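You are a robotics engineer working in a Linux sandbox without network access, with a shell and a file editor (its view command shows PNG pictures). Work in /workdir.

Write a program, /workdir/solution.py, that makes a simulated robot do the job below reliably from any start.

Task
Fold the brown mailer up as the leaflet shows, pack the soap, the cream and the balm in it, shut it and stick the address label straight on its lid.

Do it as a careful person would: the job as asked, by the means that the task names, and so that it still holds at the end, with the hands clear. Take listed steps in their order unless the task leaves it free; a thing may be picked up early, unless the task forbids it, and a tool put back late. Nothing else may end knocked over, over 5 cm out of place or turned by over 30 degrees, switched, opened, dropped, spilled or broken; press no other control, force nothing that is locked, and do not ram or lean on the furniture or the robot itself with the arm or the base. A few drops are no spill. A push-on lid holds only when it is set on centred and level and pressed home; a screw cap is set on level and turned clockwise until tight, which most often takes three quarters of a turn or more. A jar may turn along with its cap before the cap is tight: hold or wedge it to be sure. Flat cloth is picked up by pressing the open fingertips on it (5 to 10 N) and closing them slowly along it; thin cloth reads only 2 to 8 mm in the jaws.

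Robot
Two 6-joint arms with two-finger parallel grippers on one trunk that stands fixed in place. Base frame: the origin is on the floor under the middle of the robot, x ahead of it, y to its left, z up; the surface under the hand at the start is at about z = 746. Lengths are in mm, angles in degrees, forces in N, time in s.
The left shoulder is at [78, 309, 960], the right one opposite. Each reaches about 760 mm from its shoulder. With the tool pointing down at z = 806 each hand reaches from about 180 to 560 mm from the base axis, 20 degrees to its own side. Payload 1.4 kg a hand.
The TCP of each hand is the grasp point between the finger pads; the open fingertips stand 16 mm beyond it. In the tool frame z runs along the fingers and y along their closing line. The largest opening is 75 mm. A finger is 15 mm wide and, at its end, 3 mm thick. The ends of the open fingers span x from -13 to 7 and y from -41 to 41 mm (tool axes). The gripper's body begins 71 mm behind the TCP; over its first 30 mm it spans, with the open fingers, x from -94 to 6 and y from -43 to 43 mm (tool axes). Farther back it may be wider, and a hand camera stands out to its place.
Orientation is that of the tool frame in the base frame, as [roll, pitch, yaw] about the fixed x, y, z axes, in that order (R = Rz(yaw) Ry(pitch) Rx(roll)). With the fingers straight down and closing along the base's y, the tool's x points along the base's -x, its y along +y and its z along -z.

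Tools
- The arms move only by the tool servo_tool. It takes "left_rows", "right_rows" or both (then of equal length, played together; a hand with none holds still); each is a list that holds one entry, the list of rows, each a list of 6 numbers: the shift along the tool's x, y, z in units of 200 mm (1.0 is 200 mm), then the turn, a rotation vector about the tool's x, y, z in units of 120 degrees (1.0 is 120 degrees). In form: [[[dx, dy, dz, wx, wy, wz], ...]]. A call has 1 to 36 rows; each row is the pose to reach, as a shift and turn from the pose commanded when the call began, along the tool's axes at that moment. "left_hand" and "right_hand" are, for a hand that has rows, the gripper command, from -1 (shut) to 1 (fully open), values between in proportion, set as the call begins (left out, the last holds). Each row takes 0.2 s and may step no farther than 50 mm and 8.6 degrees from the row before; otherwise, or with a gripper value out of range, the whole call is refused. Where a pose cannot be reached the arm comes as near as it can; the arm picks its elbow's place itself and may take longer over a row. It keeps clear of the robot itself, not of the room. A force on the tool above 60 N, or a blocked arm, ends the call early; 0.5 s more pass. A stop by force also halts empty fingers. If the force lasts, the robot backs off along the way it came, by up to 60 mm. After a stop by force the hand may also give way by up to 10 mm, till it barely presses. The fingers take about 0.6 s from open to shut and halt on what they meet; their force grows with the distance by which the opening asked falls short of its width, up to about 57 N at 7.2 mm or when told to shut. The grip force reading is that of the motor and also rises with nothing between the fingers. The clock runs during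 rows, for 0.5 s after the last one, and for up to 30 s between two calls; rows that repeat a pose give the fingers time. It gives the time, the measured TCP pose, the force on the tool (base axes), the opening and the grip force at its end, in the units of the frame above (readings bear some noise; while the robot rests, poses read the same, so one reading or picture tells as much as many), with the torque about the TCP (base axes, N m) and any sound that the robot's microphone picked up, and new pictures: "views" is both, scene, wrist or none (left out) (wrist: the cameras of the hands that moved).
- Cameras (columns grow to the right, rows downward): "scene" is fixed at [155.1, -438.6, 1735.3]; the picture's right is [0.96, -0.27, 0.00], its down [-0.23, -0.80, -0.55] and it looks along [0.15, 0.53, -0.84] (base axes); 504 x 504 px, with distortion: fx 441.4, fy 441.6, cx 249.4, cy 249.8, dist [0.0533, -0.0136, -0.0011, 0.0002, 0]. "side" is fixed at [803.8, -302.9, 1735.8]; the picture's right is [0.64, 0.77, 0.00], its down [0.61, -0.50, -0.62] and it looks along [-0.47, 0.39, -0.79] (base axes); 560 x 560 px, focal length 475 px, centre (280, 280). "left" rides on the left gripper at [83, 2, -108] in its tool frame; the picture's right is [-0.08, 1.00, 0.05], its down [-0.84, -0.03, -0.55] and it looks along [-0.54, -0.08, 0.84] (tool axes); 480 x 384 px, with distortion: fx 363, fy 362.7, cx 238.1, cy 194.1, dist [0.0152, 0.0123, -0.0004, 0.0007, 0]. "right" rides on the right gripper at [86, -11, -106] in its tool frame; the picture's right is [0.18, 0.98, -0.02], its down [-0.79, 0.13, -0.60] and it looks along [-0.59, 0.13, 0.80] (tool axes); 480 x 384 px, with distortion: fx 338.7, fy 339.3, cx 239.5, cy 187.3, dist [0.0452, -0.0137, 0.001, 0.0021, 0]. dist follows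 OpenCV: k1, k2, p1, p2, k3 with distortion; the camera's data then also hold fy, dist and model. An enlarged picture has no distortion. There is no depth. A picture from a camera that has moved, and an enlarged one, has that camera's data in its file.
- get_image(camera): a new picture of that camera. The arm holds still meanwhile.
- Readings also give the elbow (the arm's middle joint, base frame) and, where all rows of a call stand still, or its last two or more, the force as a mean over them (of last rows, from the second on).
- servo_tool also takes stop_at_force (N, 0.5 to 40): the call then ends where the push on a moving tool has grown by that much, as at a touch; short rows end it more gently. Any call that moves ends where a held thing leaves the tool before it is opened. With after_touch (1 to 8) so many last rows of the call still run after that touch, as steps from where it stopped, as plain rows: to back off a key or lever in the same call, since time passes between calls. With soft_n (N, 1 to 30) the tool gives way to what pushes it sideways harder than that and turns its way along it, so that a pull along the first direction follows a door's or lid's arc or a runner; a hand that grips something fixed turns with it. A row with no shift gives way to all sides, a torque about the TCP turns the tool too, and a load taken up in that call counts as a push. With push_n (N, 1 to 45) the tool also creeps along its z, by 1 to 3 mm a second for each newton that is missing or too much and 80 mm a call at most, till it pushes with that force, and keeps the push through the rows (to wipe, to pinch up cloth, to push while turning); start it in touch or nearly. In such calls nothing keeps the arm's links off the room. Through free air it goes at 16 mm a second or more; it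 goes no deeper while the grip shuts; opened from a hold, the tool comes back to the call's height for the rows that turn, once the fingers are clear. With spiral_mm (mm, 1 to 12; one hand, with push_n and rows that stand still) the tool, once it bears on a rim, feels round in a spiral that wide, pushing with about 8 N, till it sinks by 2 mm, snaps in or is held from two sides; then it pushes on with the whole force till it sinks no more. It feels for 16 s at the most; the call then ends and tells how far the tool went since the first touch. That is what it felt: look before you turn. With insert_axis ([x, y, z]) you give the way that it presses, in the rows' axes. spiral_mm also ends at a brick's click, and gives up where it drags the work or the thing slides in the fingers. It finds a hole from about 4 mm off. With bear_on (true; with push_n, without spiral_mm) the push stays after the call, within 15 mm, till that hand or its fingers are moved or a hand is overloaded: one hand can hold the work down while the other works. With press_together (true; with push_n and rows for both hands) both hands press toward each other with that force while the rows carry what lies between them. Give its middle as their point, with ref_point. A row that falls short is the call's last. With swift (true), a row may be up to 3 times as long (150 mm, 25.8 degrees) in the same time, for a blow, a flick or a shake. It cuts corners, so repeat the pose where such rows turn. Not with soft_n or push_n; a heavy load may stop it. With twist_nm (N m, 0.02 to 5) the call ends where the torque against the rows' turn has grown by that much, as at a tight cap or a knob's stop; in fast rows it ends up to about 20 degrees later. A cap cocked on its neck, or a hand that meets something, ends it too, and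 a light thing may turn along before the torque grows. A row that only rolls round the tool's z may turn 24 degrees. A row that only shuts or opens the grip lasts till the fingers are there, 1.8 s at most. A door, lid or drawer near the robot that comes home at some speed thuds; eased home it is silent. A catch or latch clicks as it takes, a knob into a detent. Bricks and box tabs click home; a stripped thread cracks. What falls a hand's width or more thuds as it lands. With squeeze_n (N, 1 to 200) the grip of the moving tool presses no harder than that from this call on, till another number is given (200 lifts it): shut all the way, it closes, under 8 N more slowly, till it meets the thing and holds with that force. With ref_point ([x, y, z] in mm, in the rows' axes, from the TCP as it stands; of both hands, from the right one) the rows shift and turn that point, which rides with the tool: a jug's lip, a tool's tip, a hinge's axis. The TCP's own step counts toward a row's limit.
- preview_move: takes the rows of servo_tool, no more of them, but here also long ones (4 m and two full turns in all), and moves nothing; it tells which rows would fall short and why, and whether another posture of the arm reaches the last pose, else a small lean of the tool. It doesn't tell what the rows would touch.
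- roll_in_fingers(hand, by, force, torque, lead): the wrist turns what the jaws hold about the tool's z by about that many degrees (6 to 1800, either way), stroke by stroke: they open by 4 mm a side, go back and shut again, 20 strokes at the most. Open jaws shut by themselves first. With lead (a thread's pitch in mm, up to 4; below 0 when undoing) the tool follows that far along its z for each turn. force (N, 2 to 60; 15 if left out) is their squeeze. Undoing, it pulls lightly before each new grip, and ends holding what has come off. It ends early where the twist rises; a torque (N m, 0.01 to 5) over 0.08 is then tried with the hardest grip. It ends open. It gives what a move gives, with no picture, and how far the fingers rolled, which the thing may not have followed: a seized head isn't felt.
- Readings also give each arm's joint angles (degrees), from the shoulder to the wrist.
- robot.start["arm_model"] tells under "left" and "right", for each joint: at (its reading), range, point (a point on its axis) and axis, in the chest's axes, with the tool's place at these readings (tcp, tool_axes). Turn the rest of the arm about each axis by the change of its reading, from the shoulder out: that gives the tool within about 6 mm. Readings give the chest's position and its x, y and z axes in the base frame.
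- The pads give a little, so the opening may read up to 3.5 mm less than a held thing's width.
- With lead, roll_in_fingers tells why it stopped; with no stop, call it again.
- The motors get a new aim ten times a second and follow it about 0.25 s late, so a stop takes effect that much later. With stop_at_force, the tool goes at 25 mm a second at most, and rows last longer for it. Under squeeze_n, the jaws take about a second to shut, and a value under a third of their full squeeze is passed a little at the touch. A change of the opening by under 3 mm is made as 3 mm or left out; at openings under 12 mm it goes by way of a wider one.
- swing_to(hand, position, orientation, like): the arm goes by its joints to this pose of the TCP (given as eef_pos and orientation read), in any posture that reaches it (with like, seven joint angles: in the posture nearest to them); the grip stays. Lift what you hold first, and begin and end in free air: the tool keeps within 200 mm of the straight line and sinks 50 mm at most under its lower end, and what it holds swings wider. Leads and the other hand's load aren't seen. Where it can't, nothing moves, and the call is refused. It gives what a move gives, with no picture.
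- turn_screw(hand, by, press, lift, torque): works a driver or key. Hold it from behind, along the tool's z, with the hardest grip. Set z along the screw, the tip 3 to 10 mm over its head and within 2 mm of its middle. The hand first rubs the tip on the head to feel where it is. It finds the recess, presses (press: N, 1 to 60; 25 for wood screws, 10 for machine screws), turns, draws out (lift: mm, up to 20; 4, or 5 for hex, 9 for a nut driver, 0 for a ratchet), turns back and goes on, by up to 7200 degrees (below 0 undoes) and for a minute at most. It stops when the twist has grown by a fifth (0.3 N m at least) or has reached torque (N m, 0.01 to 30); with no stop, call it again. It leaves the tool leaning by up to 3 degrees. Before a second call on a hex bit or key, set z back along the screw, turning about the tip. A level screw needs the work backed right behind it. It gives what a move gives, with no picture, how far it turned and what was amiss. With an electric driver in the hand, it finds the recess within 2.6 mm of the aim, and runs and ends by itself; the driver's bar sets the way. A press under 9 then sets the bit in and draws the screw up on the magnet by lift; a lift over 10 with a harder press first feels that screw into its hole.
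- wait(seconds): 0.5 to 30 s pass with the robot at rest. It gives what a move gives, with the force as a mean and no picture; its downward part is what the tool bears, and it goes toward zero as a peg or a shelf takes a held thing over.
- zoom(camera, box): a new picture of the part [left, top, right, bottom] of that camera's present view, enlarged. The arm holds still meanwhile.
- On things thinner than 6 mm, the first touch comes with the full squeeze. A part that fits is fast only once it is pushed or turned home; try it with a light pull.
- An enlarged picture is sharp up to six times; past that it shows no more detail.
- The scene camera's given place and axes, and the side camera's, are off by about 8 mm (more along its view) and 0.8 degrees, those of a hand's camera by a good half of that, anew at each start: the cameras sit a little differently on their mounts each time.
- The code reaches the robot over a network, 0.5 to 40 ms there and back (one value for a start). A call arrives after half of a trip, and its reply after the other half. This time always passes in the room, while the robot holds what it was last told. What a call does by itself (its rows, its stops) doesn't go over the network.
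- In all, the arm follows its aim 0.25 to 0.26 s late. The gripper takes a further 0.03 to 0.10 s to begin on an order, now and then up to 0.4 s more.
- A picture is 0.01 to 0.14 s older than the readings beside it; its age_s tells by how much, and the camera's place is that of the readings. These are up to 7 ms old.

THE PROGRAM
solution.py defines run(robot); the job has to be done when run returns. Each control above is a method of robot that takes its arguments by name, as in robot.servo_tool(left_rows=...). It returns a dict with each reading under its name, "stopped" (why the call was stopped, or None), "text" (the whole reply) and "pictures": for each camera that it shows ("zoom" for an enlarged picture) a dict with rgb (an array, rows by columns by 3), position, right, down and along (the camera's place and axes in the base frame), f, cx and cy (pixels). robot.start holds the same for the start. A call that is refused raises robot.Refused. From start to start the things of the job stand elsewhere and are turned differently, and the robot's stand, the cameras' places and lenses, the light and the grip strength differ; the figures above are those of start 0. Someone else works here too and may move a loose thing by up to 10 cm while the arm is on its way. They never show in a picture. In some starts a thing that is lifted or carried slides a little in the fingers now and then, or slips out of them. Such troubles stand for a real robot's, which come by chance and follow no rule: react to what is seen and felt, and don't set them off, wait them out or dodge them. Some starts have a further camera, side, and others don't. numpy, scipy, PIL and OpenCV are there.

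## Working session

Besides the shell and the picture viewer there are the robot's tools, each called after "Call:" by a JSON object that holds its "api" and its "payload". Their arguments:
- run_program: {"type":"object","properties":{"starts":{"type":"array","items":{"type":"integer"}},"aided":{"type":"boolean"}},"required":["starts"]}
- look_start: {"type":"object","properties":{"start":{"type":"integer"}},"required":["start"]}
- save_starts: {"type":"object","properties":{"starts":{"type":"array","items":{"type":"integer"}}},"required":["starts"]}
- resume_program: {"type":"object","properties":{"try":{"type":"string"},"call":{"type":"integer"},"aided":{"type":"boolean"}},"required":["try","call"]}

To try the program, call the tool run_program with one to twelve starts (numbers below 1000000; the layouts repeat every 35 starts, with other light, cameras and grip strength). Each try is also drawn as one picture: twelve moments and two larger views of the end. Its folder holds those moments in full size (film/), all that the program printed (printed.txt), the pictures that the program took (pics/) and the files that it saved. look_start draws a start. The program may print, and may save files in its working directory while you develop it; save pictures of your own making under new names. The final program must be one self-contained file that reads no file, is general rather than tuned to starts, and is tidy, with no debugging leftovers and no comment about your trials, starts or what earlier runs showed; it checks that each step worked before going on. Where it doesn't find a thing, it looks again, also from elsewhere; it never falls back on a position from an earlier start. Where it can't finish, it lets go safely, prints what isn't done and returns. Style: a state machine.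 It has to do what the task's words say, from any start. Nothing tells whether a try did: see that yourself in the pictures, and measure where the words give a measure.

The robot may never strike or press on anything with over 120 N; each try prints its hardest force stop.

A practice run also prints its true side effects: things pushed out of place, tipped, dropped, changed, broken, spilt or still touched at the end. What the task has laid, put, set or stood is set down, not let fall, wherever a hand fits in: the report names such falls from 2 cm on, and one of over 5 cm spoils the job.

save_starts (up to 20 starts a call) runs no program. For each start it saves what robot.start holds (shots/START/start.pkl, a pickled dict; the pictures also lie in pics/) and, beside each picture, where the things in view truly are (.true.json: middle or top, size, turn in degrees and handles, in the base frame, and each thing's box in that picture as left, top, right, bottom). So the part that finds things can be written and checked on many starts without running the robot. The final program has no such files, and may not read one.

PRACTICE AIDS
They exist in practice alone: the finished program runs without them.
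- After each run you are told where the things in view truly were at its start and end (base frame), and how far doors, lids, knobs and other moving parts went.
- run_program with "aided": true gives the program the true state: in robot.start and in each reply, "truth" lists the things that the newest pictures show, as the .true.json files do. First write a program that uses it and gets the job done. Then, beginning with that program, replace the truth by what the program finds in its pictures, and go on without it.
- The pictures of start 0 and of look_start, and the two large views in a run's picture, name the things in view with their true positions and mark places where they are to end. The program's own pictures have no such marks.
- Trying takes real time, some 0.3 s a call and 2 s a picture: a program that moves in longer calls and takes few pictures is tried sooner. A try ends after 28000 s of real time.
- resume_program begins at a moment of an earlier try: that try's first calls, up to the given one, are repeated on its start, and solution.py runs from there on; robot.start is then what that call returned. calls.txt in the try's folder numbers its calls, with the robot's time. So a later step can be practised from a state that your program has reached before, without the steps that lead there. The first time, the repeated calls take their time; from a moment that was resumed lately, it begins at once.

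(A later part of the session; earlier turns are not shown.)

Call:
{"api": "resume_program", "payload": {"try": "101_start253", "call": 348, "aided": false}}

```text
start 253: the program ran to its end; ended at 938 s after 189 calls; force stops 0; side effects: order board was pushed out of place; order board is still touched; picture: runs/106_start253/film.png
truly, at the start (base frame, mm): brown mailer middle [409.0, -53.0, 744.0], turned -147.0 degrees; soap middle [398.0, 415.0, 758.0], turned -61.0 degrees; brown mailer inside top [411.0, -56.0, 745.0], turned -147.0 degrees; cream middle [438.0, 340.0, 756.0], turned 11.0 degrees; balm middle [492.0, 249.0, 757.0], turned 167.0 degrees; address label middle [342.0, -453.0, 817.0], turned -77.0 degrees; label feeder middle [367.0, -447.0, 780.0], turned -77.0 degrees; brown mailer right lid wing middle [411.0, -259.0, 744.0], turned to 0.0 degrees (shut 90.0, open 0.0); teal t-shirt middle [302.0, -684.0, 779.0], its own corners (two of the hem, then the upper outer ends) [[297.0, -763.0, 744.0], [290.0, -689.0, 744.0], [398.0, -640.0, 743.0], [217.0, -733.0, 743.0]], the middle of its top edge [320.0, -601.0, 747.0], 19% lying open; brown mailer right back ear middle [355.0, -190.0, 744.0], turned to 0.0 degrees (shut 90.0, open 0.0); brown mailer right inner wall middle [242.0, -160.0, 744.0], turned to 0.0 degrees (shut 90.0, open 0.0); brown mailer right wall top middle [270.0, -142.0, 744.0], turned to 0.0 degrees (shut 90.0, open 0.0); brown mailer right outer wall middle [300.0, -123.0, 744.0], turned to -0.0 degrees (shut 90.0, open 0.0); brown mailer tuck flap middle [548.0, -269.0, 744.0], turned to -0.0 degrees (shut 90.0, open 0.0); order board middle [455.0, 339.0, 745.0], turned 25.0 degrees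; washcloth middle [513.0, -657.0, 764.0], its own corners [[499.0, -704.0, 745.0], [576.0, -621.0, 745.0], [480.0, -635.0, 781.0], [416.0, -722.0, 745.0]], 28% lying open
truly, at the end (base frame, mm): brown mailer middle [394.0, -30.0, 744.0], turned -50.0 degrees; soap middle [432.0, 497.0, 758.0], turned -61.0 degrees; brown mailer inside top [397.0, -27.0, 745.0], turned -50.0 degrees; cream middle [404.0, -20.0, 754.0], turned -50.0 degrees; balm middle [526.0, 331.0, 757.0], turned 167.0 degrees; address label middle [342.0, -453.0, 817.0], turned -77.0 degrees; order board middle [492.0, 430.0, 745.0], turned 25.0 degrees; left drawer of the table middle [378.0, 209.0, 647.0], slid to 49.8 (shut 0.0, open 310.0); label feeder middle [367.0, -447.0, 780.0], turned -77.0 degrees; brown mailer left lid wing middle [366.0, 91.0, 862.0], turned to 2.4 degrees (shut 90.0, open 0.0); brown mailer left outer wall middle [331.0, 45.0, 775.0], turned to 89.6 degrees (shut 90.0, open 0.0); teal t-shirt middle [302.0, -684.0, 779.0], its own corners (two of the hem, then the upper outer ends) [[297.0, -763.0, 744.0], [290.0, -689.0, 744.0], [398.0, -640.0, 743.0], [217.0, -733.0, 743.0]], the middle of its top edge [320.0, -601.0, 747.0], 19% lying open; brown mailer left inner wall middle [335.0, 40.0, 777.0], turned to 99.2 degrees (shut 90.0, open 0.0); brown mailer left wall top middle [333.0, 43.0, 807.0], turned to 80.0 degrees (shut 90.0, open 0.0); brown mailer back wall middle [438.0, 7.0, 775.0], turned to 89.2 degrees (shut 90.0, open 0.0); brown mailer lid middle [438.0, 7.0, 862.0], turned to 0.5 degrees (shut 90.0, open 0.0)
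truly, parts that move: brown mailer right lid wing turns from 90 (shut) to 0 (open) degrees: 0 at the start, 0 to 0 on the way, 0 at the end; brown mailer right back ear turns from 90 (shut) to 0 (open) degrees: 0 at the start, 0 to 0 on the way, 0 at the end; brown mailer right inner wall turns from 90 (shut) to 0 (open) degrees: 0 at the start, 0 to 0 on the way, 0 at the end; brown mailer right wall top turns from 90 (shut) to 0 (open) degrees: 0 at the start, 0 to 0 on the way, 0 at the end; brown mailer right outer wall turns from 90 (shut) to 0 (open) degrees: -0 at the start, -0 to -0 on the way, -0 at the end; brown mailer tuck flap turns from 90 (shut) to 0 (open) degrees: -0 at the start, -0 to -0 on the way, -0 at the end; left drawer of the table slides from 0 (shut) to 310 (open) mm: 49.8 at the start, 49.8 to 49.8 on the way, 49.8 at the end; brown mailer left lid wing turns from 90 (shut) to 0 (open) degrees: 2.4 at the start, 2.4 to 2.4 on the way, 2.4 at the end
57 6.9/0 7.4/0 7.6/0
66 8.9/0 6.9/0 7.4/0
63 7.6/0 6.7/0 7.6/0
57 7.6/0 7.4/0 6.9/0
54 7.4/0 8.9/0
58 7.1/0 7.6/0 7.4/0
64 7.6/0 6.8/0 7.9/0
57 7.6/0 6.7/0 7.6/0
57 7.4/0 6.9/0 7.4/0
73| 73 0.0/3 0.0/3 0.0/3 0.0/3 0.0/3 0.0/3 0.0/3 0.0/2 0.0/3
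73| 73 0.0/3 0.0/3 0.0/3 0.0/2 0.0/3 0.0/3 0.0/2 0.0/2 0.0/2
73| 73 0.0/4 0.0/3 0.0/3 0.0/3 0.0/2 0.0/3 0.0/3 0.0/3 0.0/3
73| 63 7.1/0 7.6/1 6.7/0
73| 69 4.8/0 8.9/0 6.7/0 7.4/0
72| 71 4.7/1 6.8/2 8.2/0 7.1/0
73| 72 6.9/0 7.2/1 6.8/0 8.3/0
73| 72 0.0/2 4.5/0 7.2/1 7.6/0 6.7/0
73| 72 7.8/0 7.2/0 6.7/0 8.5/0
73| 69 7.8/0 6.4/0 7.2/0 6.7/1
73| 71 7.4/0 7.4/0 6.5/1 8.5/0
66| 56 6.6/0 8.8/0 6.5/1
54| 47 3.2/2 8.4/0 7.0/1
36| 24 6.8/5
```

```bash
cd /workdir; cat > exp/sq7.py <<'E'
def main(robot):
    job=revive(Job,robot); hand='left'; arm=job.arms[hand]; s=robot.start; call=job.rig.call; last={}
    def spy(tool,**a):
        r=call(tool,**a); last.update(r); return r
    job.rig.call=spy
    def R():
        s='%.1f/%.0f%s'%(arm.opening,last['left_grip_force'],job.rig.heard); job.rig.heard=''; return s
    for a in job.arms.values(): a.read(s); a.restart()
    low=shifted(arm.pose,1*EZ); home=shifted(low,4*EZ); arm.rows([low]*9,[-18*EZ]*9)
    job.rig.play({hand:[low,home,home,home]},{hand:40},squeeze_n=200); job.rig.settle(hand,last); w=20.9; out=[]
    for i in range(26):
        job.rig.play({hand:[home]},{hand:w+15+0.37*(i%7)},squeeze_n=200); a=arm.opening
        job.shove(hand,[low]*4,[-k*EZ for k in (2,8,12,12)])
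        job.rig.play({hand:[low]*2},{hand:0},{hand:[-12*EZ]},squeeze_n=SQ); b=arm.opening; t=last['clock']
        job.shove(hand,[low]*2+[home]*8,[-k*EZ for k in [6]+[0]*9]); out.append('%.1f>%s(%.1f)'%(a-b,R(),last['clock']-t))
        if arm.opening<14: break
    print(*out)
SQ=1
E
python3 tools/build.py exp/sq7.py runs/102_start253/ck_341.pkl
```

```text
(no output)
```

Call:
{"api": "resume_program", "payload": {"try": "101_start253", "call": 348, "aided": false}}

```text
start 253: the program ran to its end; ended at 823 s after 58 calls; force stops 0; side effects: order balm broken; order balm is still touched; picture: runs/107_start253/film.png
truly, at the start (base frame, mm): brown mailer middle [409.0, -53.0, 744.0], turned -147.0 degrees; soap middle [398.0, 415.0, 758.0], turned -61.0 degrees; brown mailer inside top [411.0, -56.0, 745.0], turned -147.0 degrees; cream middle [438.0, 340.0, 756.0], turned 11.0 degrees; balm middle [492.0, 249.0, 757.0], turned 167.0 degrees; address label middle [342.0, -453.0, 817.0], turned -77.0 degrees; label feeder middle [367.0, -447.0, 780.0], turned -77.0 degrees; brown mailer right lid wing middle [411.0, -259.0, 744.0], turned to 0.0 degrees (shut 90.0, open 0.0); teal t-shirt middle [302.0, -684.0, 779.0], its own corners (two of the hem, then the upper outer ends) [[297.0, -763.0, 744.0], [290.0, -689.0, 744.0], [398.0, -640.0, 743.0], [217.0, -733.0, 743.0]], the middle of its top edge [320.0, -601.0, 747.0], 19% lying open; brown mailer right back ear middle [355.0, -190.0, 744.0], turned to 0.0 degrees (shut 90.0, open 0.0); brown mailer right inner wall middle [242.0, -160.0, 744.0], turned to 0.0 degrees (shut 90.0, open 0.0); brown mailer right wall top middle [270.0, -142.0, 744.0], turned to 0.0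 degrees (shut 90.0, open 0.0); brown mailer right outer wall middle [300.0, -123.0, 744.0], turned to -0.0 degrees (shut 90.0, open 0.0); brown mailer tuck flap middle [548.0, -269.0, 744.0], turned to -0.0 degrees (shut 90.0, open 0.0); order board middle [455.0, 339.0, 745.0], turned 25.0 degrees; washcloth middle [513.0, -657.0, 764.0], its own corners [[499.0, -704.0, 745.0], [576.0, -621.0, 745.0], [480.0, -635.0, 781.0], [416.0, -722.0, 745.0]], 28% lying open
truly, at the end (base frame, mm): brown mailer middle [394.0, -30.0, 744.0], turned -50.0 degrees; soap middle [399.0, 419.0, 758.0], turned -60.0 degrees; brown mailer inside top [397.0, -27.0, 745.0], turned -50.0 degrees; cream middle [404.0, -20.0, 754.0], turned -50.0 degrees; balm middle [494.0, 242.0, 757.0], turned 166.0 degrees; address label middle [342.0, -453.0, 817.0], turned -77.0 degrees; order board middle [456.0, 345.0, 745.0], turned 26.0 degrees; left drawer of the table middle [378.0, 209.0, 647.0], slid to 49.8 (shut 0.0, open 310.0); brown mailer left lid wing middle [366.0, 91.0, 862.0], turned to 2.4 degrees (shut 90.0, open 0.0); label feeder middle [367.0, -447.0, 780.0], turned -77.0 degrees; brown mailer back wall middle [438.0, 7.0, 775.0], turned to 89.2 degrees (shut 90.0, open 0.0); brown mailer left outer wall middle [331.0, 45.0, 775.0], turned to 89.6 degrees (shut 90.0, open 0.0); brown mailer left inner wall middle [335.0, 40.0, 777.0], turned to 99.2 degrees (shut 90.0, open 0.0); brown mailer left wall top middle [333.0, 43.0, 807.0], turned to 80.0 degrees (shut 90.0, open 0.0); brown mailer lid middle [438.0, 7.0, 862.0], turned to 0.5 degrees (shut 90.0, open 0.0); brown mailer tuck flap middle [439.0, 7.0, 944.0], turned to -0.0 degrees (shut 90.0, open 0.0)
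truly, parts that move: brown mailer right lid wing turns from 90 (shut) to 0 (open) degrees: 0 at the start, 0 to 0 on the way, 0 at the end; brown mailer right back ear turns from 90 (shut) to 0 (open) degrees: 0 at the start, 0 to 0 on the way, 0 at the end; brown mailer right inner wall turns from 90 (shut) to 0 (open) degrees: 0 at the start, 0 to 0 on the way, 0 at the end; brown mailer right wall top turns from 90 (shut) to 0 (open) degrees: 0 at the start, 0 to 0 on the way, 0 at the end; brown mailer right outer wall turns from 90 (shut) to 0 (open) degrees: -0 at the start, -0 to -0 on the way, -0 at the end; brown mailer tuck flap turns from 90 (shut) to 0 (open) degrees: -0 at the start, -0 to -0 on the way, -0 at the end; left drawer of the table slides from 0 (shut) to 310 (open) mm: 49.8 at the start, 49.8 to 49.8 on the way, 49.8 at the end; brown mailer left lid wing turns from 90 (shut) to 0 (open) degrees: 2.4 at the start, 2.4 to 2.4 on the way, 2.4 at the end
3.0>20.5/3(2.6) 5.7>20.9/2(2.5) 3.1>20.9/1(2.6) 2.7>20.1/5(2.5) 5.4>19.8/4(2.6) 2.7>19.8/5(2.6) 2.6>16.3/17crack(3.1) 5.3>15.2/8(2.6) 3.4>14.4/5(2.6) 3.1>14.4/2(2.6) 2.7>14.8/1(2.5) 2.3>14.4/4(2.6) 2.2>14.1/9(2.6) 2.7>12.9/9(2.6)
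```

```bash
cd /workdir && ls && ls src && wc -l src/* && cat src/n_job.py
```

```text
exp
final_100.py
pics
runs
shots
solution.py
src
src_064
src_072
src_079
src_080
src_082
src_088
src_089
src_091
src_093
src_099
src_100
start0
tools
view
a_kin.py
b_card.py
b_fit.py
c_rig.py
d_plan.py
e_survey.py
f_moves.py
g_sight.py
h_walls.py
i_sides.py
j_pack.py
k_lid.py
m_label.py
n_job.py
z_dev.py
   164 src/a_kin.py
   320 src/b_card.py
   267 src/b_fit.py
   354 src/c_rig.py
   144 src/d_plan.py
   192 src/e_survey.py
   251 src/f_moves.py
   329 src/g_sight.py
   218 src/h_walls.py
   185 src/i_sides.py
    96 src/j_pack.py
   239 src/k_lid.py
   140 src/m_label.py
   355 src/n_job.py
   156 src/z_dev.py
  3410 total
from m_label import *  # DEV


# ---------------------------------------------------------------- the job

# Room (mm) that the flat blank should keep from each thing, and how much that matters.
ELBOW_ROOM = [("feeder", 12, 1.0), ("feeder", 70, 0.008), ("board", 14, 1.0), ("board", 45, 0.01), ("leaflet", 8, 1.0)]


class Job(Labeller):
    """The state machine. Each state does a step, checks it and names the state that follows."""

    TRIES = 6

    def __init__(self, robot):
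        super().__init__(robot)
        self.state, self.visits = ("survey",), Counter()
        self.nearest, self.flaws = 0.0, []

    @property
    def troubles(self):
        """What ends a step as failed; that includes a fit that breaks down on a poor picture."""
        return Failure, self.rig.robot.Refused, ValueError, LookupError, cv2.error

    def run(self):
        while self.state != ("done",) and self.visits[self.state] < self.TRIES:
            if enter(self): return  # TRACE
            self.visits[self.state] += 1
            try:
                if self.shaken and self.state != ("survey",):
                    free = [hand for hand in HANDS if hand not in self.burdens]
                    self.look(free[self.visits[self.state] % len(free)], "back", "lid")
                self.state = getattr(self, "state_" + self.state[0])(*self.state[1:])
            except self.troubles as trouble:
                print(f"{' '.join(self.state)}: {trouble}")
                if failed(self, trouble): return  # TRACE
                self.let_go()
        for hand in list(self.burdens):
            self.attempt(self.put_back, hand)
        self.let_go()
        if self.state != ("done",):
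            self.flaws.append(f"the step '{' '.join(self.state)}' and all that follows it")
        print("Not done: " + "; ".join(self.flaws) if self.flaws else "The mailer is packed, shut and labelled.")

    def attempt(self, step, *args, **options):
        try:
            step(*args, **options)
        except self.troubles as trouble:
            print(f"letting go: {trouble}")

    def let_go(self):
        """Free the hands of the mailer and draw them back. What they carry stays in them."""
        for hand in sorted(HANDS, key=lambda h: h in self.holds):
            self.attempt(self.release, hand)
            if hand not in self.burdens:
                self.attempt(self.rig.grip, hand, max(self.arms[hand].opening + 8, 26), squeeze_n=200)
            self.attempt(self.park, hand)
        self.angles.update(bottom=0.0, front=self.angles["front"] + self.angles["bottom"])
        self.shaken = True

    def crowding(self, spots, yaw, wishes=ELBOW_ROOM):
        """How badly the flat blank would lack room at each of these spots."""
        rim = cut_edges({})[0][::3] @ rot(EZ, yaw).T + spots[:, None]
        return 0.3 * np.maximum(self.nearest - spots[:, 0], 0) ** 2 + sum(
            weight * np.maximum(room - box_distance(rim, *self.obstacles[name]).min(1), 0) ** 2
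            for name, room, weight in wishes)

    def folding_place(self):
        """Where the blank has room, both lying straight and turned for folding."""
        options = []
        for y in range(-150, 96, 5):
            spots = np.array([(x, y, 0) for x in range(370, 451, 5)])
            turned = np.array([turned_for_folding(x, y) for x in spots[:, 0]])
            cost = (self.crowding(spots, 0) + self.crowding(turned[:, :3, 3], heading_of(turned[0]), ELBOW_ROOM[:-1])) / 2
            cost += ((spots[:, 0] - 400) / 25) ** 2 + ((y + 60) / 35) ** 2
            options.append((cost.min(), *spots[cost.argmin(), :2]))
        note("folding place", np.array(min(options)))  # TRACE
        return placed(*min(options)[1:], 0)

    def way_to(self, goal):
        """Places that lead the flat blank to the goal past its neighbours."""
        count = steps_between(self.place, goal, 100, 16)
        offsets = plan_grid((-60, -60), (61, 61), 6, 0).reshape(-1, 3)
        places = [blend(self.place, goal, i / count) for i in range(1, count)]
        costs = [self.crowding(p[:3, 3] + offsets, heading_of(p)) + (offsets ** 2).sum(1) / 100 for p in places]
        return [shifted(p, offsets[cost.argmin()]) for p, cost in zip(places, costs)] + [goal]

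    def box_place(self, room, yaw, low, high, x=410):
        """A place for the box with this room to the feeder, between these bounds of y."""
        return placed(max(x, self.nearest - 45), np.clip(corners(self.obstacles["feeder"])[:, 1].max() + room, low, high), yaw)

    def closing_place(self):
        """Far enough out for the left hand to come at the lid's wing from the front."""
        place, arm = self.box_place(210, 0, 15, 55), self.arms["left"]
        q = arm.posture(place @ inv(self.place) @ self.below_tuck("left", 78, 95, 34))[0]
        return shifted(place, np.clip(28 - plate_gap(arm, q, 26), 0, 16) * EX)

    def state_survey(self):
        for hand in HANDS:
            self.park(hand)
        if not self.find_blank():
            raise Failure("the blank is not in sight")
        x, y = self.place[:2, 3]
        self.obstacles = {"right": Block(placed(400, y - 530, 0), vec(400, 300, 80)),
                          "left": Block(placed(400, y + 530, 0), vec(400, 300, 30)),
                          "leaflet": Block(placed(x + 400, y, 0), vec(110, 400, 230))}
        self.calibrate("right")
        self.check_blank()
        self.recentre("right")
        anchor(self)  # TRACE
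        self.nearest = self.place[0, 3] - 28
        self.find_label(self.beside("right"))
        self.park("right")
        self.calibrate("left")
        self.check_blank()
        self.find_leaflet("left")
        self.find_cartons(CARTONS, self.beside("left"))
        del self.obstacles["left"]
        self.find_board()
        self.shaken = False
        self.look("left", "left inner", "lid")
        return "align",

    def state_align(self):
        goal, attempt = self.folding_place(), self.visits[self.state] - 1
        if steps_between(self.place, goal, 7 + 3 * attempt, 2.5 + attempt / 2) == 1:
            return "tip",
        # The fingers take the diagonal that turns the blank best, or the other one if that has not worked.
        ahead = (1 if heading_of(self.place) > 0 else -1) * (-1) ** (attempt in (2, 4))
        self.slide(vec(ahead * (DEPTH + 8), EAR_END + 3, 0), vec(ahead * 9, 16, 0), self.way_to(goal))
        self.park("right")
        self.look("left", "left inner", "lid")
        return self.state

    def state_tip(self):
        if self.angles["bottom"] > 8 or self.angles["front"] > 15:
            return "prop",
        if steps_between(self.place, self.folding_place(), 24, 5.5) > 1:
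            self.let_go()
            del self.visits["align",]
            return "align",
        self.tip_up()
        self.look("left", "lid", "left wing")
        return ("prop",) if self.angles["bottom"] > 8 else self.state

    def state_prop(self):
        if self.angles["back"] > 30:
            return "back",
        if self.angles["bottom"] + self.angles["front"] < 8:
            return "tip",
        self.raise_back()
        self.look("right", "lid", "right inner")
        return self.state

    def push_off(self):
        """If the blank has slipped toward the robot, push it off by the ears of its back wall."""
        goal = turned_for_folding(*self.folding_place()[:2, 3])
        way, yaw = min(goal[0, 3], 410) - self.place[0, 3], heading_of(self.place)
        if way < 25 or self.place[0, 3] > 377:
            return
        self.release("right")
        turn = np.clip(heading_of(goal) - yaw, -way / 4, way / 4)
        self.slide(vec(DEPTH - 4, 125, 12), -14 * EX, [placed(*self.place[:2, 3] + (way, 0), yaw + turn)], (1, -1, 1))
        self.park("right")
        self.look("left", "back", "left back ear", "left front ear")

    def state_back(self):
        if self.visits[self.state] not in (3, 5):
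            self.push_off()
        if self.angles["back"] > 80:
            return "front",
        self.hold_flap(5)
        self.set_back()
        self.look("left", "back", "left back ear", "left front ear")
        return self.state

    def state_front(self):
        if self.angles["front"] > 75:
            return "ear", "left", "back"
        if self.visits[self.state] > 2:
            self.release("right")
        self.hold_flap(-1)
        self.set_front()
        self.look("left", "back", "left back ear", "left front ear")
        return self.state

    def state_ear(self, side, wall):
        if self.angles[f"{side} {wall} ear"] > 88 - self.visits[self.state]:
            return ("ear", side, "front") if wall == "back" else ("flap", side)
        self.hold_flap() if side == "left" else self.take_side("left")
        self.fold_ear(side, wall)
        self.look(side, "back", side + " back ear", side + " front ear", side + " outer")
        return self.state

    def steady(self, side):
        """The other hand grips the box while this side's flap is folded."""
        if self.holds.get(other(side)) not in ("front", "side"):
            self.take_front("right", [{"back": 88}]) if side == "left" else self.take_side("left")
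            self.look(side, "back", side + " top", side + " inner")

    def state_flap(self, side):
        if self.angles[side + " outer"] > 20:
            return "roll", side
        self.steady(side)
        self.raise_flap(side)
        self.look(side, "back", side + " top", side + " inner")
        return self.state

    def state_roll(self, side):
        if side in self.walls:
            return ("swap",) if side == "left" else ("turn",)
        self.steady(side)
        leaning_back, askew = self.angles["back"] < 82, heading_of(self.place) > 8
        if leaning_back:
            self.square_back(side)
        if askew:
            self.carry(other(side), placed(max(self.place[0, 3], 405), self.place[1, 3] + 15, 0))
        if leaning_back or askew:
            self.look(side, "back", side + " top", side + " inner")
        self.roll_flap(side)
        self.release(other(side))
        self.park(other(side))
        return self.state

    def state_swap(self):
        self.take_side("left")
        self.carry("left", self.box_place(340, 0, -60, min(self.place[1, 3] + 120, 150), 398))
        self.look("right", "back", "right back ear", "right front ear")
        return "ear", "right", "back"

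    def state_turn(self):
        self.take_side("right")
        self.carry("right", self.box_place(210, 40, -30, 60, 385))
        self.release("right")
        self.park("right")
        self.look("left", "back")
        return "pick", "cream"

    def state_pick(self, name):
        if self.visits["stow", name] and self.lies_inside(name):
            return "packed", name
        last = self.goods[name]
        way = [Block(blend(last.place, self.place, k), vec(90, 90, 0)) for k in (0.4, 0.75, 1)]
        self.find_cartons([name], self.around(last, 260) + [self.around(b, 440)[0] for b in way] + self.beside("left"))
        if steps_between(last.place, self.goods[name].place, 30, 360) > 1:
            self.find_cartons([name], self.around(self.goods[name], 260))
        self.rig.heard = ""
        self.pick(name)
        if "crack" in self.rig.heard:
            self.flaws.append(f"the carton of the {name} has been dented")
        return "stow", name

    def state_stow(self, name):
        if "left" in self.burdens:
            self.stow(name)
            self.look("left", "back")
        return "packed" if self.lies_inside(name) else "pick", name

    def state_packed(self, name):
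        self.packed.append(name)
        self.obstacles.pop(name, None)
        rest = [n for n in CARTONS if n not in self.packed]
        return ("pick", rest[0]) if rest else ("face",)

    def state_face(self):
        self.take_side("right")
        self.carry("right", self.box_place(175, 0, -40, 60))
        self.look("left", "lid", "left wing")
        return "wing", "left"

    def state_wing(self, side):
        wing = side + " wing"
        if self.angles[wing] > 93 - 2 * self.visits[self.state]:
            return ("wing", "right") if side == "left" else ("tuck",)
        self.take_side(other(side))
        if side in self.holds:
            self.release(side)
            self.park(side)
        if side == "right" and self.visits[self.state] == 1:
            self.carry("left", self.closing_place())
            self.look(side, "lid", wing)
        self.turn_wing(side) if self.angles[wing] < 35 else self.pinch_wing(side)
        self.look(side, "lid", wing, "tuck")
        return self.state

    def state_tuck(self):
        if self.angles["tuck"] > 28:
            return "lid",
        self.take_side("left")
        self.break_tuck("right")
        self.release("left")
        self.park("left")
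        self.look("right", "lid", "tuck")
        return self.state

    def state_lid(self):
        if self.angles["lid"] + self.angles["back"] > 177:
            return "peel",
        if not self.tucked_in() and (self.angles["lid"] > 14 or steps_between(self.place, self.closing_place(), 22, 6) > 1):
            return "reopen",
        self.visits.pop(("reopen",), None)
        self.make_way("left")
        self.shut_lid("right")
        self.park("left")
        self.look("right", "lid")
        return self.state if self.tucked_in() else ("reopen",)

    def state_reopen(self):
        if self.angles["lid"] > 14:
            shapes = [{"lid": a} for a in np.linspace(0, self.angles["lid"], 4)]
            self.hold("right", -15, [4 - WIDTH], 30, shapes, height=HEIGHT + THICK)
            self.raise_lid("left")
        elif self.place[0, 3] < 375 and self.visits[self.state] % 2:
            self.slide(vec(-DEPTH - 9, 72, 28), -16 * EX, [placed(400, self.place[1, 3], 0)], (1, -1, 1))
        elif steps_between(self.place, self.closing_place(), 22, 6) > 1:
            self.take_side("left")
            self.carry("left", self.closing_place())
        else:
            return "lid",
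        self.let_go()
        return self.state

    def state_peel(self):
        if "right" in self.burdens:
            return "stick",
        self.find_label(self.around(self.label, 230) + self.beside("right"))
        grip, take_tilt, lay_tilt, turn = self.plan_label()
        if turn:
            self.slide(vec(DEPTH + 11, 70, 50), 14 * EX, [self.place @ placed(0, 0, turn)])
            self.park("left")
            self.look("right", "lid")
            return self.state
        self.take_label(grip, take_tilt, lay_tilt)
        return "stick",

    def state_stick(self):
        if "right" in self.burdens:
            self.look("left", "lid")
            self.stick_label()
        return ("rub",) if self.label_on_lid() is not None else ("peel",)

    def state_rub(self):
        self.rub_label()
        self.look("right", "lid")
        off = self.label_on_lid()
        note("label off", off, lab(), lab("brown mailer"), tr("lid"))  # TRACE
        if off is None or np.hypot(*off[:2]) > 15 or abs(off[5]) > 6:
            self.flaws.append("the label is not straight in the middle of the lid")
        if self.angles["lid"] + self.angles["back"] < 174:
            self.flaws.append("the lid has come up again")
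        return "done",


def run(robot):
    Job(robot).run()
```

```bash
cd /workdir && cat src/h_walls.py && cat src/i_sides.py
```

```text
from g_sight import *  # DEV


# ---------------------------------------------------------------- front and back walls, ears

OVERBEND, SET_AT = 140.0, 150.0


def turned_for_folding(x, y):
    """The farther left the blank lies, the more it is turned and moved off for the left hand to get under its lid."""
    return placed(np.clip(392 + 0.33 * y, x, x + 40), y, np.clip(13 + 0.13 * y, 4, 24))


class WallFolder(Looker):
    """Card springs back by about two fifths, so each crease is held far beyond square until it sets."""

    def flap_rim(self, side, u, outer=0.0, roll=0.0):
        angles = {side + " outer": outer, side + " top": roll / 2, side + " inner": roll / 2}
        return self.rim(side + " inner", (u, SIGN[side] * INNER_END), SIGN[side] * 90, angles)

    def pry(self, hand):
        """Get a fingertip under the side flap: bear on its edge and carry that up until the crease gives, then slide in."""
        arm, way, opening = self.arms[hand], SIGN[hand], 50
        rim, spot = self.flap_rim(hand, -2), vec(0, way * opening / 2, TIP[2])
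        inward = -rim[:3, 1]

        def at(out, up, tilt):
            return fork(rim, way, opening, tilt, 0, out, up + 1.9 * math.sin(math.radians(tilt)))

        def astray():
            return apply(arm.pose, spot) - apply(arm.goal, spot)

        def table():
            self.rig.press(hand, -3 * EZ, 2)
            return astray()[2] + 0.3

        for _ in range(3 * (self.face(hand + " inner", (0, way * INNER_END, 0))[0][2] < 9)):
            self.go(hand, at(7, 22, 12), opening, [at(7, 0, 12)], 40)
            z = table()
            self.rig.play({hand: [at(out, z, 12) for out in (7, 5, 3, 1, -0.5, -0.5, -0.5)]}, None,
                          {hand: [push * inward - 1.5 * EZ for push in (0, 0.8, 1.5, 1.8, 2.7, 2.7, 3)]})
            rolls = (0, 2, 5, 9, 14, 20, 27, 34, 41, 48, 52)
            arc = [self.flap_rim(hand, -2, min(roll / 2, 3), roll) for roll in rolls]
            self.rig.play({hand: [shifted(at(-0.5, z, 12), (r - rim)[:3, 3]) for r in arc]}, None,
                          {hand: [r[:3, :3] @ vec(0, -min(3.5 + a / 3, 7.5), min(0.3 + a / 16, 2)) for r, a in zip(arc, rolls)]})
            st(self, "rubbed", hand, spot)  # TRACE
            if astray() @ arc[-1][:3, 1] > -10:
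                self.rig.call("wait", seconds=2)
                st(self, "rubbed", hand, spot)  # TRACE
                self.rig.line(hand, [at(12, 75, 20)])
                break
        self.go(hand, at(9, 25, 45), opening, [at(7, 0, 45)], 50)
        z = table()
        st(self, "set", hand, spot)  # TRACE
        self.rig.play({hand: [at(out, z, 45) for out in (7, 5, 2, -1, -4, -7)]}, None,
                      {hand: [0 * inward, inward, 2 * inward - 0.3 * EZ]})
        st(self, "wedged", hand, spot)  # TRACE

    def tip_up(self):
        """Take the left flap and swing the blank up round its front crease, so that the lid leaves the table."""
        hand, roll = "left", 40
        turned = turned_for_folding(*self.place[:2, 3])

        def grasp(lean, angle=0.0, place=self.place, opening=THICK):
            tipping = place @ folded({"bottom": angle})["bottom"] @ inv(self.place)
            return tipping @ fork(self.flap_rim(hand, 28, 0, roll), 1, opening, 90, lean, depth=24)

        lean, swing, off = self.choose(
            hand, [(abs(b - 20) / 100 - a / 15 + x / 25, (b, a, x))
                   for b in range(0, 46, 5) for a in (55, 60, 65) for x in (0, 10, 20)],
            [(lambda b, a, x, k=k: grasp(b, k * a), {}, THICK) for k in (0, 0.5, 1)]
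            + [(lambda b, a, x: grasp(b, 22, shifted(turned, x * EX)), {}, THICK)], False, ["left inner"])
        turned = shifted(turned, off * EX)
        self.hold("right", -2, [-45], 24)
        self.pry(hand)
        self.rig.line(hand, [fork(self.flap_rim(hand, -2), 1, 50, 48, 0, -18, 9),
                             shifted(grasp(lean, opening=50), -9 * EZ)], 40)
        st(self, "under", hand)  # TRACE
        self.rig.play({hand: [shifted(grasp(lean, opening=w), -k * EZ)
                              for w, k in ((34, 9), (18, 9), (3, 8), (3, 4), (3, 0))]}, {hand: 0})
        st(self, "gripped", hand)  # TRACE
        if self.arms[hand].opening < 1:
            raise Failure("the side flap did not come off the table")
        self.hold("right", -88, [-45], 18, [{}, {"bottom": swing}])
        self.rig.line(hand, [grasp(lean, a) for a in np.arange(5, swing + 1, 5)], 60)
        st(self, "swung", hand)  # TRACE
        self.rig.call("wait", seconds=6)
        self.rig.line(hand, [grasp(lean, a) for a in np.arange(swing - 5, 24, -5)], 60)
        self.angles.update({"bottom": 22, "front": 0, "left top": 13})
        self.release("right")
        self.rig.line(hand, [grasp(lean, 22, blend(self.place, turned, k)) for k in (0, 0.33, 0.67, 1)], 50)
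        self.place = turned
        self.hold("right", -88, [-45], 14)
        self.rig.grip(hand, 30)
        self.rig.line(hand, [backed(self.arms[hand].goal, 65)])
        st(self, "released", hand)  # TRACE

    def behind(self, panel, point, changes, off=0.0):
        """A stop on the outer face of a panel, in the shape that the mailer has after these changes."""
        angles = self.shape(changes)
        place, normal = self.face(panel, (*point, -off), angles)
        return Stop(place, -normal, angles)

    def raise_back(self):
        """Prop the lid on the left fingers, press the bottom down and swing the back wall upright."""
        if "right" not in self.holds:
            self.hold("right", -88, [-45], 14, [{"bottom": 22, "front": 0}])
            self.angles.update(bottom=min(self.angles["front"] - 5, 22), front=0)
            self.look("left", "lid", "left wing")
        stops = [self.behind("lid", (138, v), {"left wing": w}, off) for v, w, off in ((150, 0, 16), (114, 10, 16), (78, 40, 4))]
        stops += [self.behind("lid", (150, 78), {"bottom": 0, "back": a, "left wing": w})
                  for a, w in ((44, 40), (62, 20), (80, 0), (98, 0))]
        outside, under, *poses = self.plan("left", stops, mate=False)
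        way_in = [outside, under, shifted(poses[0], -6 * EZ), poses[0]]
        self.go("left", outside, 0, way_in[1:])
        try:
            self.hold("right", 12, [8], 25, [{"bottom": 0, "front": 27, "back": a} for a in (90, 100)])
        except Failure:
            self.rig.line("left", way_in[::-1], 60)
            raise
        note("mate gap", self.room("left", poses)[:, -2] + 10)  # TRACE
        self.angles.update(bottom=0, front=27, back=50)
        self.shove("left", poses[1:], [-2.5 * s.normal for s in stops[3:]], 35)
        st(self, "raised", "left")  # TRACE
        self.rig.call("wait", seconds=6)
        self.rig.line("left", poses[-2:0:-1], 80)
        self.release("right")
        st(self, "let go", "left")  # TRACE

    def crease(self, hand, panel, point, shapes, force, seconds, rest):
        """Push on a panel's outer face so that the mailer goes through these shapes, and ease back to one of them."""
        stops = [self.behind(panel, point, a, 10 * (i == 0)) for i, a in enumerate(shapes)]
        poses = self.plan(hand, stops)
        self.go(hand, poses[0], 0)
        self.shove(hand, poses, [-force * s.normal * min(1, i / 3) for i, s in enumerate(stops)], 35)
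        st(self, panel, hand)  # TRACE
        self.rig.call("wait", seconds=seconds)
        self.rig.line(hand, poses[rest:-1][::-1], 45)
        st(self, panel, hand)  # TRACE

    def square_back(self, hand):
        """Nearly upright, the back wall has its ear under the side flap's way and its lid behind it."""
        self.crease(hand, "lid", (175, SIGN[hand] * 70), [{"back": self.angles["back"]}, {"back": 87}], 2.5, 0.5, 0)
        self.angles["back"] = 85

    def bear_down(self, hand, wall, spot=TIP):
        """Press a wall on over while its ears give way, and keep it there until its crease has set."""
        arm, force = self.arms[hand], 10.0
        push = unit(self.panel(wall, {wall: OVERBEND})[:3, 2] - 2.2 * EZ)
        for _ in range(10):
            self.rig.press(hand, force * push, 4)
            u, _, z = apply(inv(self.place) @ arm.pose, spot)
            along = DEPTH + (u if wall == "front" else -u)
            angle = 180 - math.degrees(math.atan2(z - 5, along))
            st(self, f"{wall} {force:.0f} N {angle:.0f}", hand)  # TRACE
            force = np.clip(force + np.clip(1.5 * (SET_AT - angle), -7, 5), 4, 30)
        self.rig.press(hand, 3 * push, 3)
        self.angles.update({wall: 88, f"left {wall} ear": -14, f"right {wall} ear": -14})

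    def hold_flap(self, ahead=0.0):
        """The right hand pins its side flap, and pushes it ahead by so much to meet the left hand's push."""
        force = 48
        if self.holds.get("right") != "flap":
            self.hold("right", 0, [-188], force, [{"back": a} for a in range(70, 145, 8)], 72)
        self.rig.press("right", self.place[:3, :3] @ vec(ahead, 0, -force))

    def set_back(self):
        now = self.angles["back"]
        steps = np.linspace(now, 118, 1 + math.ceil((118 - now) / 25))
        # A push high on the lid is light, and does not drag the blank round the hand that holds it.
        stops = [self.behind("lid", (np.interp(a, (85, 118), (190, 148)), 60), {"back": a}, 9 * (a == now)) for a in steps]
        stops += [self.behind("back", point, {"back": a}) for point, a in (((126, 55), 124), ((110, 38), 129), ((110, 38), OVERBEND))]
        stops[-1].lean = 15
        poses = self.plan("left", stops)
        pushes = [-s.normal * 4 * min(1, (s.angles["back"] - now) / 90) for s in stops]
        for i in (-3, -2):
            pushes[i] += 2 * unit(stops[-2].point - stops[-4].point)
        self.go("left", poses[0], 0)
        self.shove("left", poses, pushes, 35)
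        st(self, "back", "left")  # TRACE
        self.bear_down("left", "back")
        self.rig.line("left", poses[max(0, np.searchsorted(steps, 82) - 1):-1][::-1], 80)
        st(self, "back", "left")  # TRACE

    def set_front(self):
        """Carry the front wall's edge up on an open finger, then push it on over with the fingertip."""
        hand, opening = "left", 26
        steps = [self.angles["front"] - 8] + [a for a in range(40, 146, 15) if a > self.angles["front"] + 5]

        def at(way, tilt, lean, v, angle, out=0.0):
            tip = polar(62.6, angle) - polar(11, max(angle, 90 - tilt)) + MID
            return fork(self.rim("bottom", (-DEPTH, v), 180), way, opening, tilt, lean, tip[0] + out, max(tip[1], 5))

        # The nearer the push is to the hand that holds the blank, the less it turns it.
        options = [(abs(t - 20) / 40 + abs(b) / 100 + v / 130, (w, t, b, v))
                   for w in (1, -1) for t in (8, 14, 20) for b in (-20, 0, 20) for v in (22, -22, -36)]
        pick = self.choose(hand, options, [(lambda *o, a=a: at(*o, a, 6), self.shape({"front": 0}), opening)
                                           for a in (steps[0], 90, 145)])
        first = at(*pick, steps[0], 6)
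        self.go(hand, shifted(first, 40 * EZ), opening, [first])
        poses = [at(*pick, a) for a in steps]
        forces = np.interp(steps, (30, 80, 100), (0, 3.8, 5))
        self.guide(hand, poses, [f * self.panel("front", {"front": a})[:3, 2] for f, a in zip(forces, steps)], 14)
        st(self, "front", hand)  # TRACE
        self.bear_down(hand, "front", vec(0, pick[0] * opening / 2, TIP[2]))
        self.rig.line(hand, [at(*pick, a) for a in (130, 110, 90, 70)] + [shifted(at(*pick, 70), 30 * EZ)], 80)
        st(self, "front", hand)  # TRACE

    def fold_ear(self, side, wall):
        """The push is low on the ear, so that it hardly tips the wall that carries it."""
        ear, end = f"{side} {wall} ear", 157
        now, upright = self.angles[ear], self.angles[wall]
        steps = np.linspace(now, end, 1 + math.ceil((end - now) / 24))
        sunk = min(upright, 76) if ear == "left back ear" else upright
        shapes = [{ear: a, wall: np.interp(a, (90, end), (upright, sunk))} for a in steps]
        point = (70 if wall == "back" else -68, SIGN[side] * 139)
        self.crease(side, ear, point, shapes, 2.0, 8, max(0, np.searchsorted(steps, 86) - 1))
        self.angles.update({ear: 93, wall: sunk})
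from h_walls import *  # DEV


# ---------------------------------------------------------------- the double side walls

def on_flap(outer, roll, along):
    """How far out from the side crease, and how high, a point on the inner wall's outer face is."""
    return (polar(TOP_AT - WIDTH, outer) + polar(INNER_AT - TOP_AT, outer + roll / 2) + polar(along, outer + roll)
            + polar(MID, outer + roll - 90) + (0, MID))


class SideFolder(WallFolder):

    def take_front(self, hand, shapes=()):
        """Grip the front wall from above. That squares it, and the box then goes with this hand."""
        if self.holds.get(hand) == "front":
            return
        self.release(hand)
        self.make_way(hand)
        s, opening = SIGN[hand], 44
        upright = self.shape({"front": 90})

        def at(way, lean, v):
            return fork(self.rim("front", (-DEPTH - HEIGHT, s * v), 180, upright), way, THICK, 90, lean, depth=28)

        options = [(w, b, v) for w in (1, -1) for b in range(-40, 41, 10) for v in (24, 40, 56)]
        centres, radii, _ = body_spheres(self.arms[hand], [at(*o) for o in options], 0)
        across = (radii - s * apply(inv(self.place), centres)[..., 1]).max(1)
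        pose = at(*self.choose(hand, list(zip(across / 80, options)),
                               [(at, {**upright, **a}, opening) for a in shapes or [{}]], False, ["front"]))
        self.go(hand, shifted(pose, 45 * EZ), opening, [pose])
        self.rig.grip(hand, 0)
        st(self, "took", hand)  # TRACE
        self.holds[hand] = "front"
        if not 1 < self.arms[hand].opening < 5:
            raise Failure("the front wall is not in the fingers")
        self.rig.press(hand, -12 * EZ)
        slip = gap(self.place, self.arms[hand].pose)[:3] - gap(self.place, pose)[:3]
        self.angles, self.grasp = upright, shifted(inv(self.place) @ pose, slip * EY)
        self.follow(hand)

    def take_side(self, hand):
        """Grip a finished side wall from above, near its front end."""
        if self.holds.get(hand) == "side":
            return
        self.make_way(hand)
        s = SIGN[hand]
        crease = self.rim("bottom", (-12, s * WIDTH), s * 90)

        def at(lean):
            return fork(crease, s, 9.7, 0, -s * lean, MID, 42)

        pose = at(*self.choose(hand, [(abs(b - 48) / 50, (b,)) for b in range(20, 57, 4)], [(at, self.angles, 36)],
                               skip=[n for n in PANELS if n.startswith(hand) and "wing" not in n]))
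        self.go(hand, shifted(pose, 36 * EZ), 36, [pose])
        self.rig.grip(hand, 0)
        st(self, "took", hand)  # TRACE
        self.holds[hand] = "side"
        if not 6 < self.arms[hand].opening < 12:
            raise Failure("the side wall is not in the fingers")
        self.grasp = inv(self.place) @ pose
        self.rig.press(hand, -6 * EZ)

    def follow(self, hand):
        """The box stands where the hand that grips it has got to."""
        pose = self.arms[hand].pose
        turn = placed(0, 0, heading_of(pose @ inv(self.grasp)))
        self.place = shifted(turn, (pose[:3, 3] - apply(turn, self.grasp[:3, 3])) * vec(1, 1, 0))

    def carry(self, hand, place):
        """Slide the held box to another place."""
        self.make_way(hand)
        self.shove(hand, [place @ self.grasp] * 2, [np.zeros(3), -8 * EZ], 50)
        self.follow(hand)

    def heel(self, hand, rise):
        """Roll the held box so that its flap on the far side from this hand leaves the table."""
        foot = EAR_END if self.angles[hand + " back ear"] < 45 else WIDTH
        pose = self.place @ hinge(SIGN[hand] * foot * EY, -SIGN[hand] * EX, math.degrees(rise / (foot + INNER_END))) @ self.grasp
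        self.shove(hand, [pose, pose], [np.zeros(3), -12 * EZ * (rise == 0)], 40)
        if rise == 0:
            self.follow(hand)

    def raise_flap(self, hand):
        """Carry the side flap up by its edge until the outer wall stands and the inner wall leans in."""
        s, opening = SIGN[hand], 30
        crease = self.rim("bottom", (-2, s * WIDTH), s * 90)
        length = INNER_END - INNER_AT

        def at(lean, outer, roll):
            tilt = np.interp(outer, (10, 90), (40, 25))
            tip = on_flap(outer, roll, length) - polar(15, max(outer + roll, 90 - tilt))
            return fork(crease, s, opening, tilt, -s * lean * min(1, outer / 60), tip[0], max(tip[1], 4))

        steps = ((10, 8), (25, 12), (45, 16), (65, 22), (82, 32), (92, 50), (94, 75))
        lean, = self.choose(hand, [(b / 200, (b,)) for b in range(0, 41, 5)],
                            [(lambda b, k=k: at(b, *k), self.angles, opening) for k in steps[2::2]])
        self.go(hand, fork(crease, s, 50, 40, 0, 180, 75), 50)
        edge = on_flap(self.angles[hand + " outer"], self.angles[hand + " top"] + self.angles[hand + " inner"], length)
        self.heel(other(hand), max(72 - edge[1], 1))
        st(self, "heeled", other(hand))  # TRACE
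        self.rig.line(hand, [fork(crease, s, 50, 40, 0, *tip) for tip in ((150, 56), (108, 38))], 50)
        self.heel(other(hand), 0)
        crease = self.rim("bottom", (-2, s * WIDTH), s * 90)
        st(self, "under", hand)  # TRACE
        self.shove(hand, [at(lean, *k) for k in steps[1:]], [crease[:3, :3] @ vec(0, *polar(1, sum(k) + 90)) for k in steps[1:]],
                   60, opening)
        st(self, "flap up", hand)  # TRACE
        self.rig.call("wait", seconds=5)
        self.rig.line(hand, [at(lean, *k) for k in ((85, 55), (65, 40), (45, 28), (32, 22))], 80)
        st(self, "flap eased", hand)  # TRACE
        self.angles.update({hand + " outer": 36, hand + " top": 33, hand + " inner": 3})

    def roll_flap(self, hand):
        """One finger rolls the inner wall over the ears, the other backs the outer wall; then they pinch."""
        s, wide = SIGN[hand], 62
        crease = self.rim("bottom", (28, s * WIDTH), s * 90)
        outer, roll = self.angles[hand + " outer"], self.angles[hand + " top"] + self.angles[hand + " inner"]

        def forward(pose, way):
            return shifted(pose, -way * self.place[:3, 0])

        def over(lean, outer, roll, tilt, off=0.0):
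            tip = on_flap(outer, roll, 38) + polar(off + 1, outer + roll - 90) + polar(wide, -tilt)
            less = np.interp(outer + roll, (80, 200), (lean - 22, 0))
            return forward(fork(crease, s, wide, tilt, s * (less - lean), *tip), 1.2 * less)

        def astride(lean, opening, height, tilt):
            return fork(crease, s, opening, tilt, -s * lean, MID, height)

        steep = np.clip(112 - outer - roll, 20, 50)
        steps = [(outer, roll, steep, 10), ((outer + 85) / 2, roll + 8, steep)]
        steps += [k for k in ((86, 55, 22), (92, 80, 20)) if k[1] > roll + 8] + [(92, 108, 15)]
        # Under a lid that leans in, the hand works nearer the front, or it would catch on the wing.
        lean, way = self.choose(hand, [(b / 50 + w / 20, (b, w)) for b in (44, 48) for w in range(0, 19, 3)],
                                [(lambda b, w, k=k: forward(over(b, *k), w), self.angles, wide) for k in steps]
                                + [(lambda b, w: forward(astride(b, 12, 25, 0), w), self.angles, 30)],
                                skip=[n for n in PANELS if n.startswith(hand) and "wing" not in n])
        crease = forward(crease, way)
        if roll < 90:
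            self.go(hand, over(lean, *steps[0]), wide)
            self.shove(hand, [over(lean, *k) for k in steps[1:]],
                       [crease[:3, :3] @ vec(0, *polar(1 + k[1] / 40, k[0] + k[1] + 90)) for k in steps[1:]], 45)
        else:
            # A flap that has been rolled before is lifted by its outer wall, or its edge would come down on the ears.
            first, *arc = [fork(crease, s, 75, 96 - a, -s * lean * a / 90, *(polar(56, a) + (MID, 0)))
                           for a in np.linspace(outer - 14, 90, 5)]
            self.go(hand, backed(first, 25), 75, [first, *arc], 40)
            self.rig.line(hand, [astride(lean, 60, 56, 8)] * 2, grip=60)
        st(self, "over", hand)  # TRACE
        self.holds[hand] = "side"
        for opening, height, tilt in ((52, 38, 6), (36, 30, 2), (20, 24, 0)):
            self.shove(hand, [astride(lean, opening, height, tilt)] * 2, [-1.5 * EZ] * 2, 50, opening)
        self.angles.update({f"{hand} {part}": 90.0 for part in ("outer", "top", "inner", "front ear", "back ear")})
        arm, palm = self.arms[hand], 66 - 79 * math.cos(math.radians(lean)) + 6.5 * math.sin(math.radians(lean))
        for attempt in range(9):
            self.rig.play({hand: [astride(lean, 9, palm + 8, 0)] * 5}, {hand: 0}, squeeze_n=200)
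            st(self, "shut", hand)  # TRACE
            if arm.opening < 6:
                raise Failure(f"the {hand} wall is not in the fingers")
            if arm.opening > 9.4:
                # The tabs scrape on the bottom: rolling the shut hand outward lifts the inner wall.
                self.rig.line(hand, [astride(lean, 14, palm + 12, 9)] * 3)
                st(self, "sheared", hand)  # TRACE
                if arm.opening < 11.5 + 0.3 * attempt:
                    self.rig.line(hand, [astride(lean, 9, palm + 8, 0)] * 3)
                    st(self, "shut", hand)  # TRACE
            if arm.opening < 9.8 + 0.3 * attempt and self.rig.heard.count("click") < 2:
                # The tabs stand on the bottom: with a slack grip the palm presses them into their slots.
                self.rig.grip(hand, 0, squeeze_n=9)
                self.shove(hand, [astride(lean, 9, palm + k, 0) for k in (0, 0, 0, 0, 9, 9, 9)],
                           [-min(12 + 2 * attempt, 24) * k * EZ for k in (1, 1, 1, 1, 0, 0, 0)], 30)
                st(self, "press", hand)  # TRACE
            if self.rig.heard.count("click") > 1:
                break
            self.rig.grip(hand, 26, squeeze_n=200)
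        if "click" not in self.rig.heard:
            self.angles.update({f"{hand} outer": 80, f"{hand} top": 75, f"{hand} inner": 55})
            raise Failure(f"the tabs of the {hand} wall did not click home")
        self.rig.play({hand: [astride(lean, 9, palm + 4, 0)] * 3}, {hand: 0}, {hand: [-6 * EZ]}, squeeze_n=200)
        self.rig.heard = ""
        self.walls.append(hand)
        self.angles.update(front=89.5, back=89.5)
        self.follow(other(hand))
        self.grasp = inv(self.place) @ arm.pose
```

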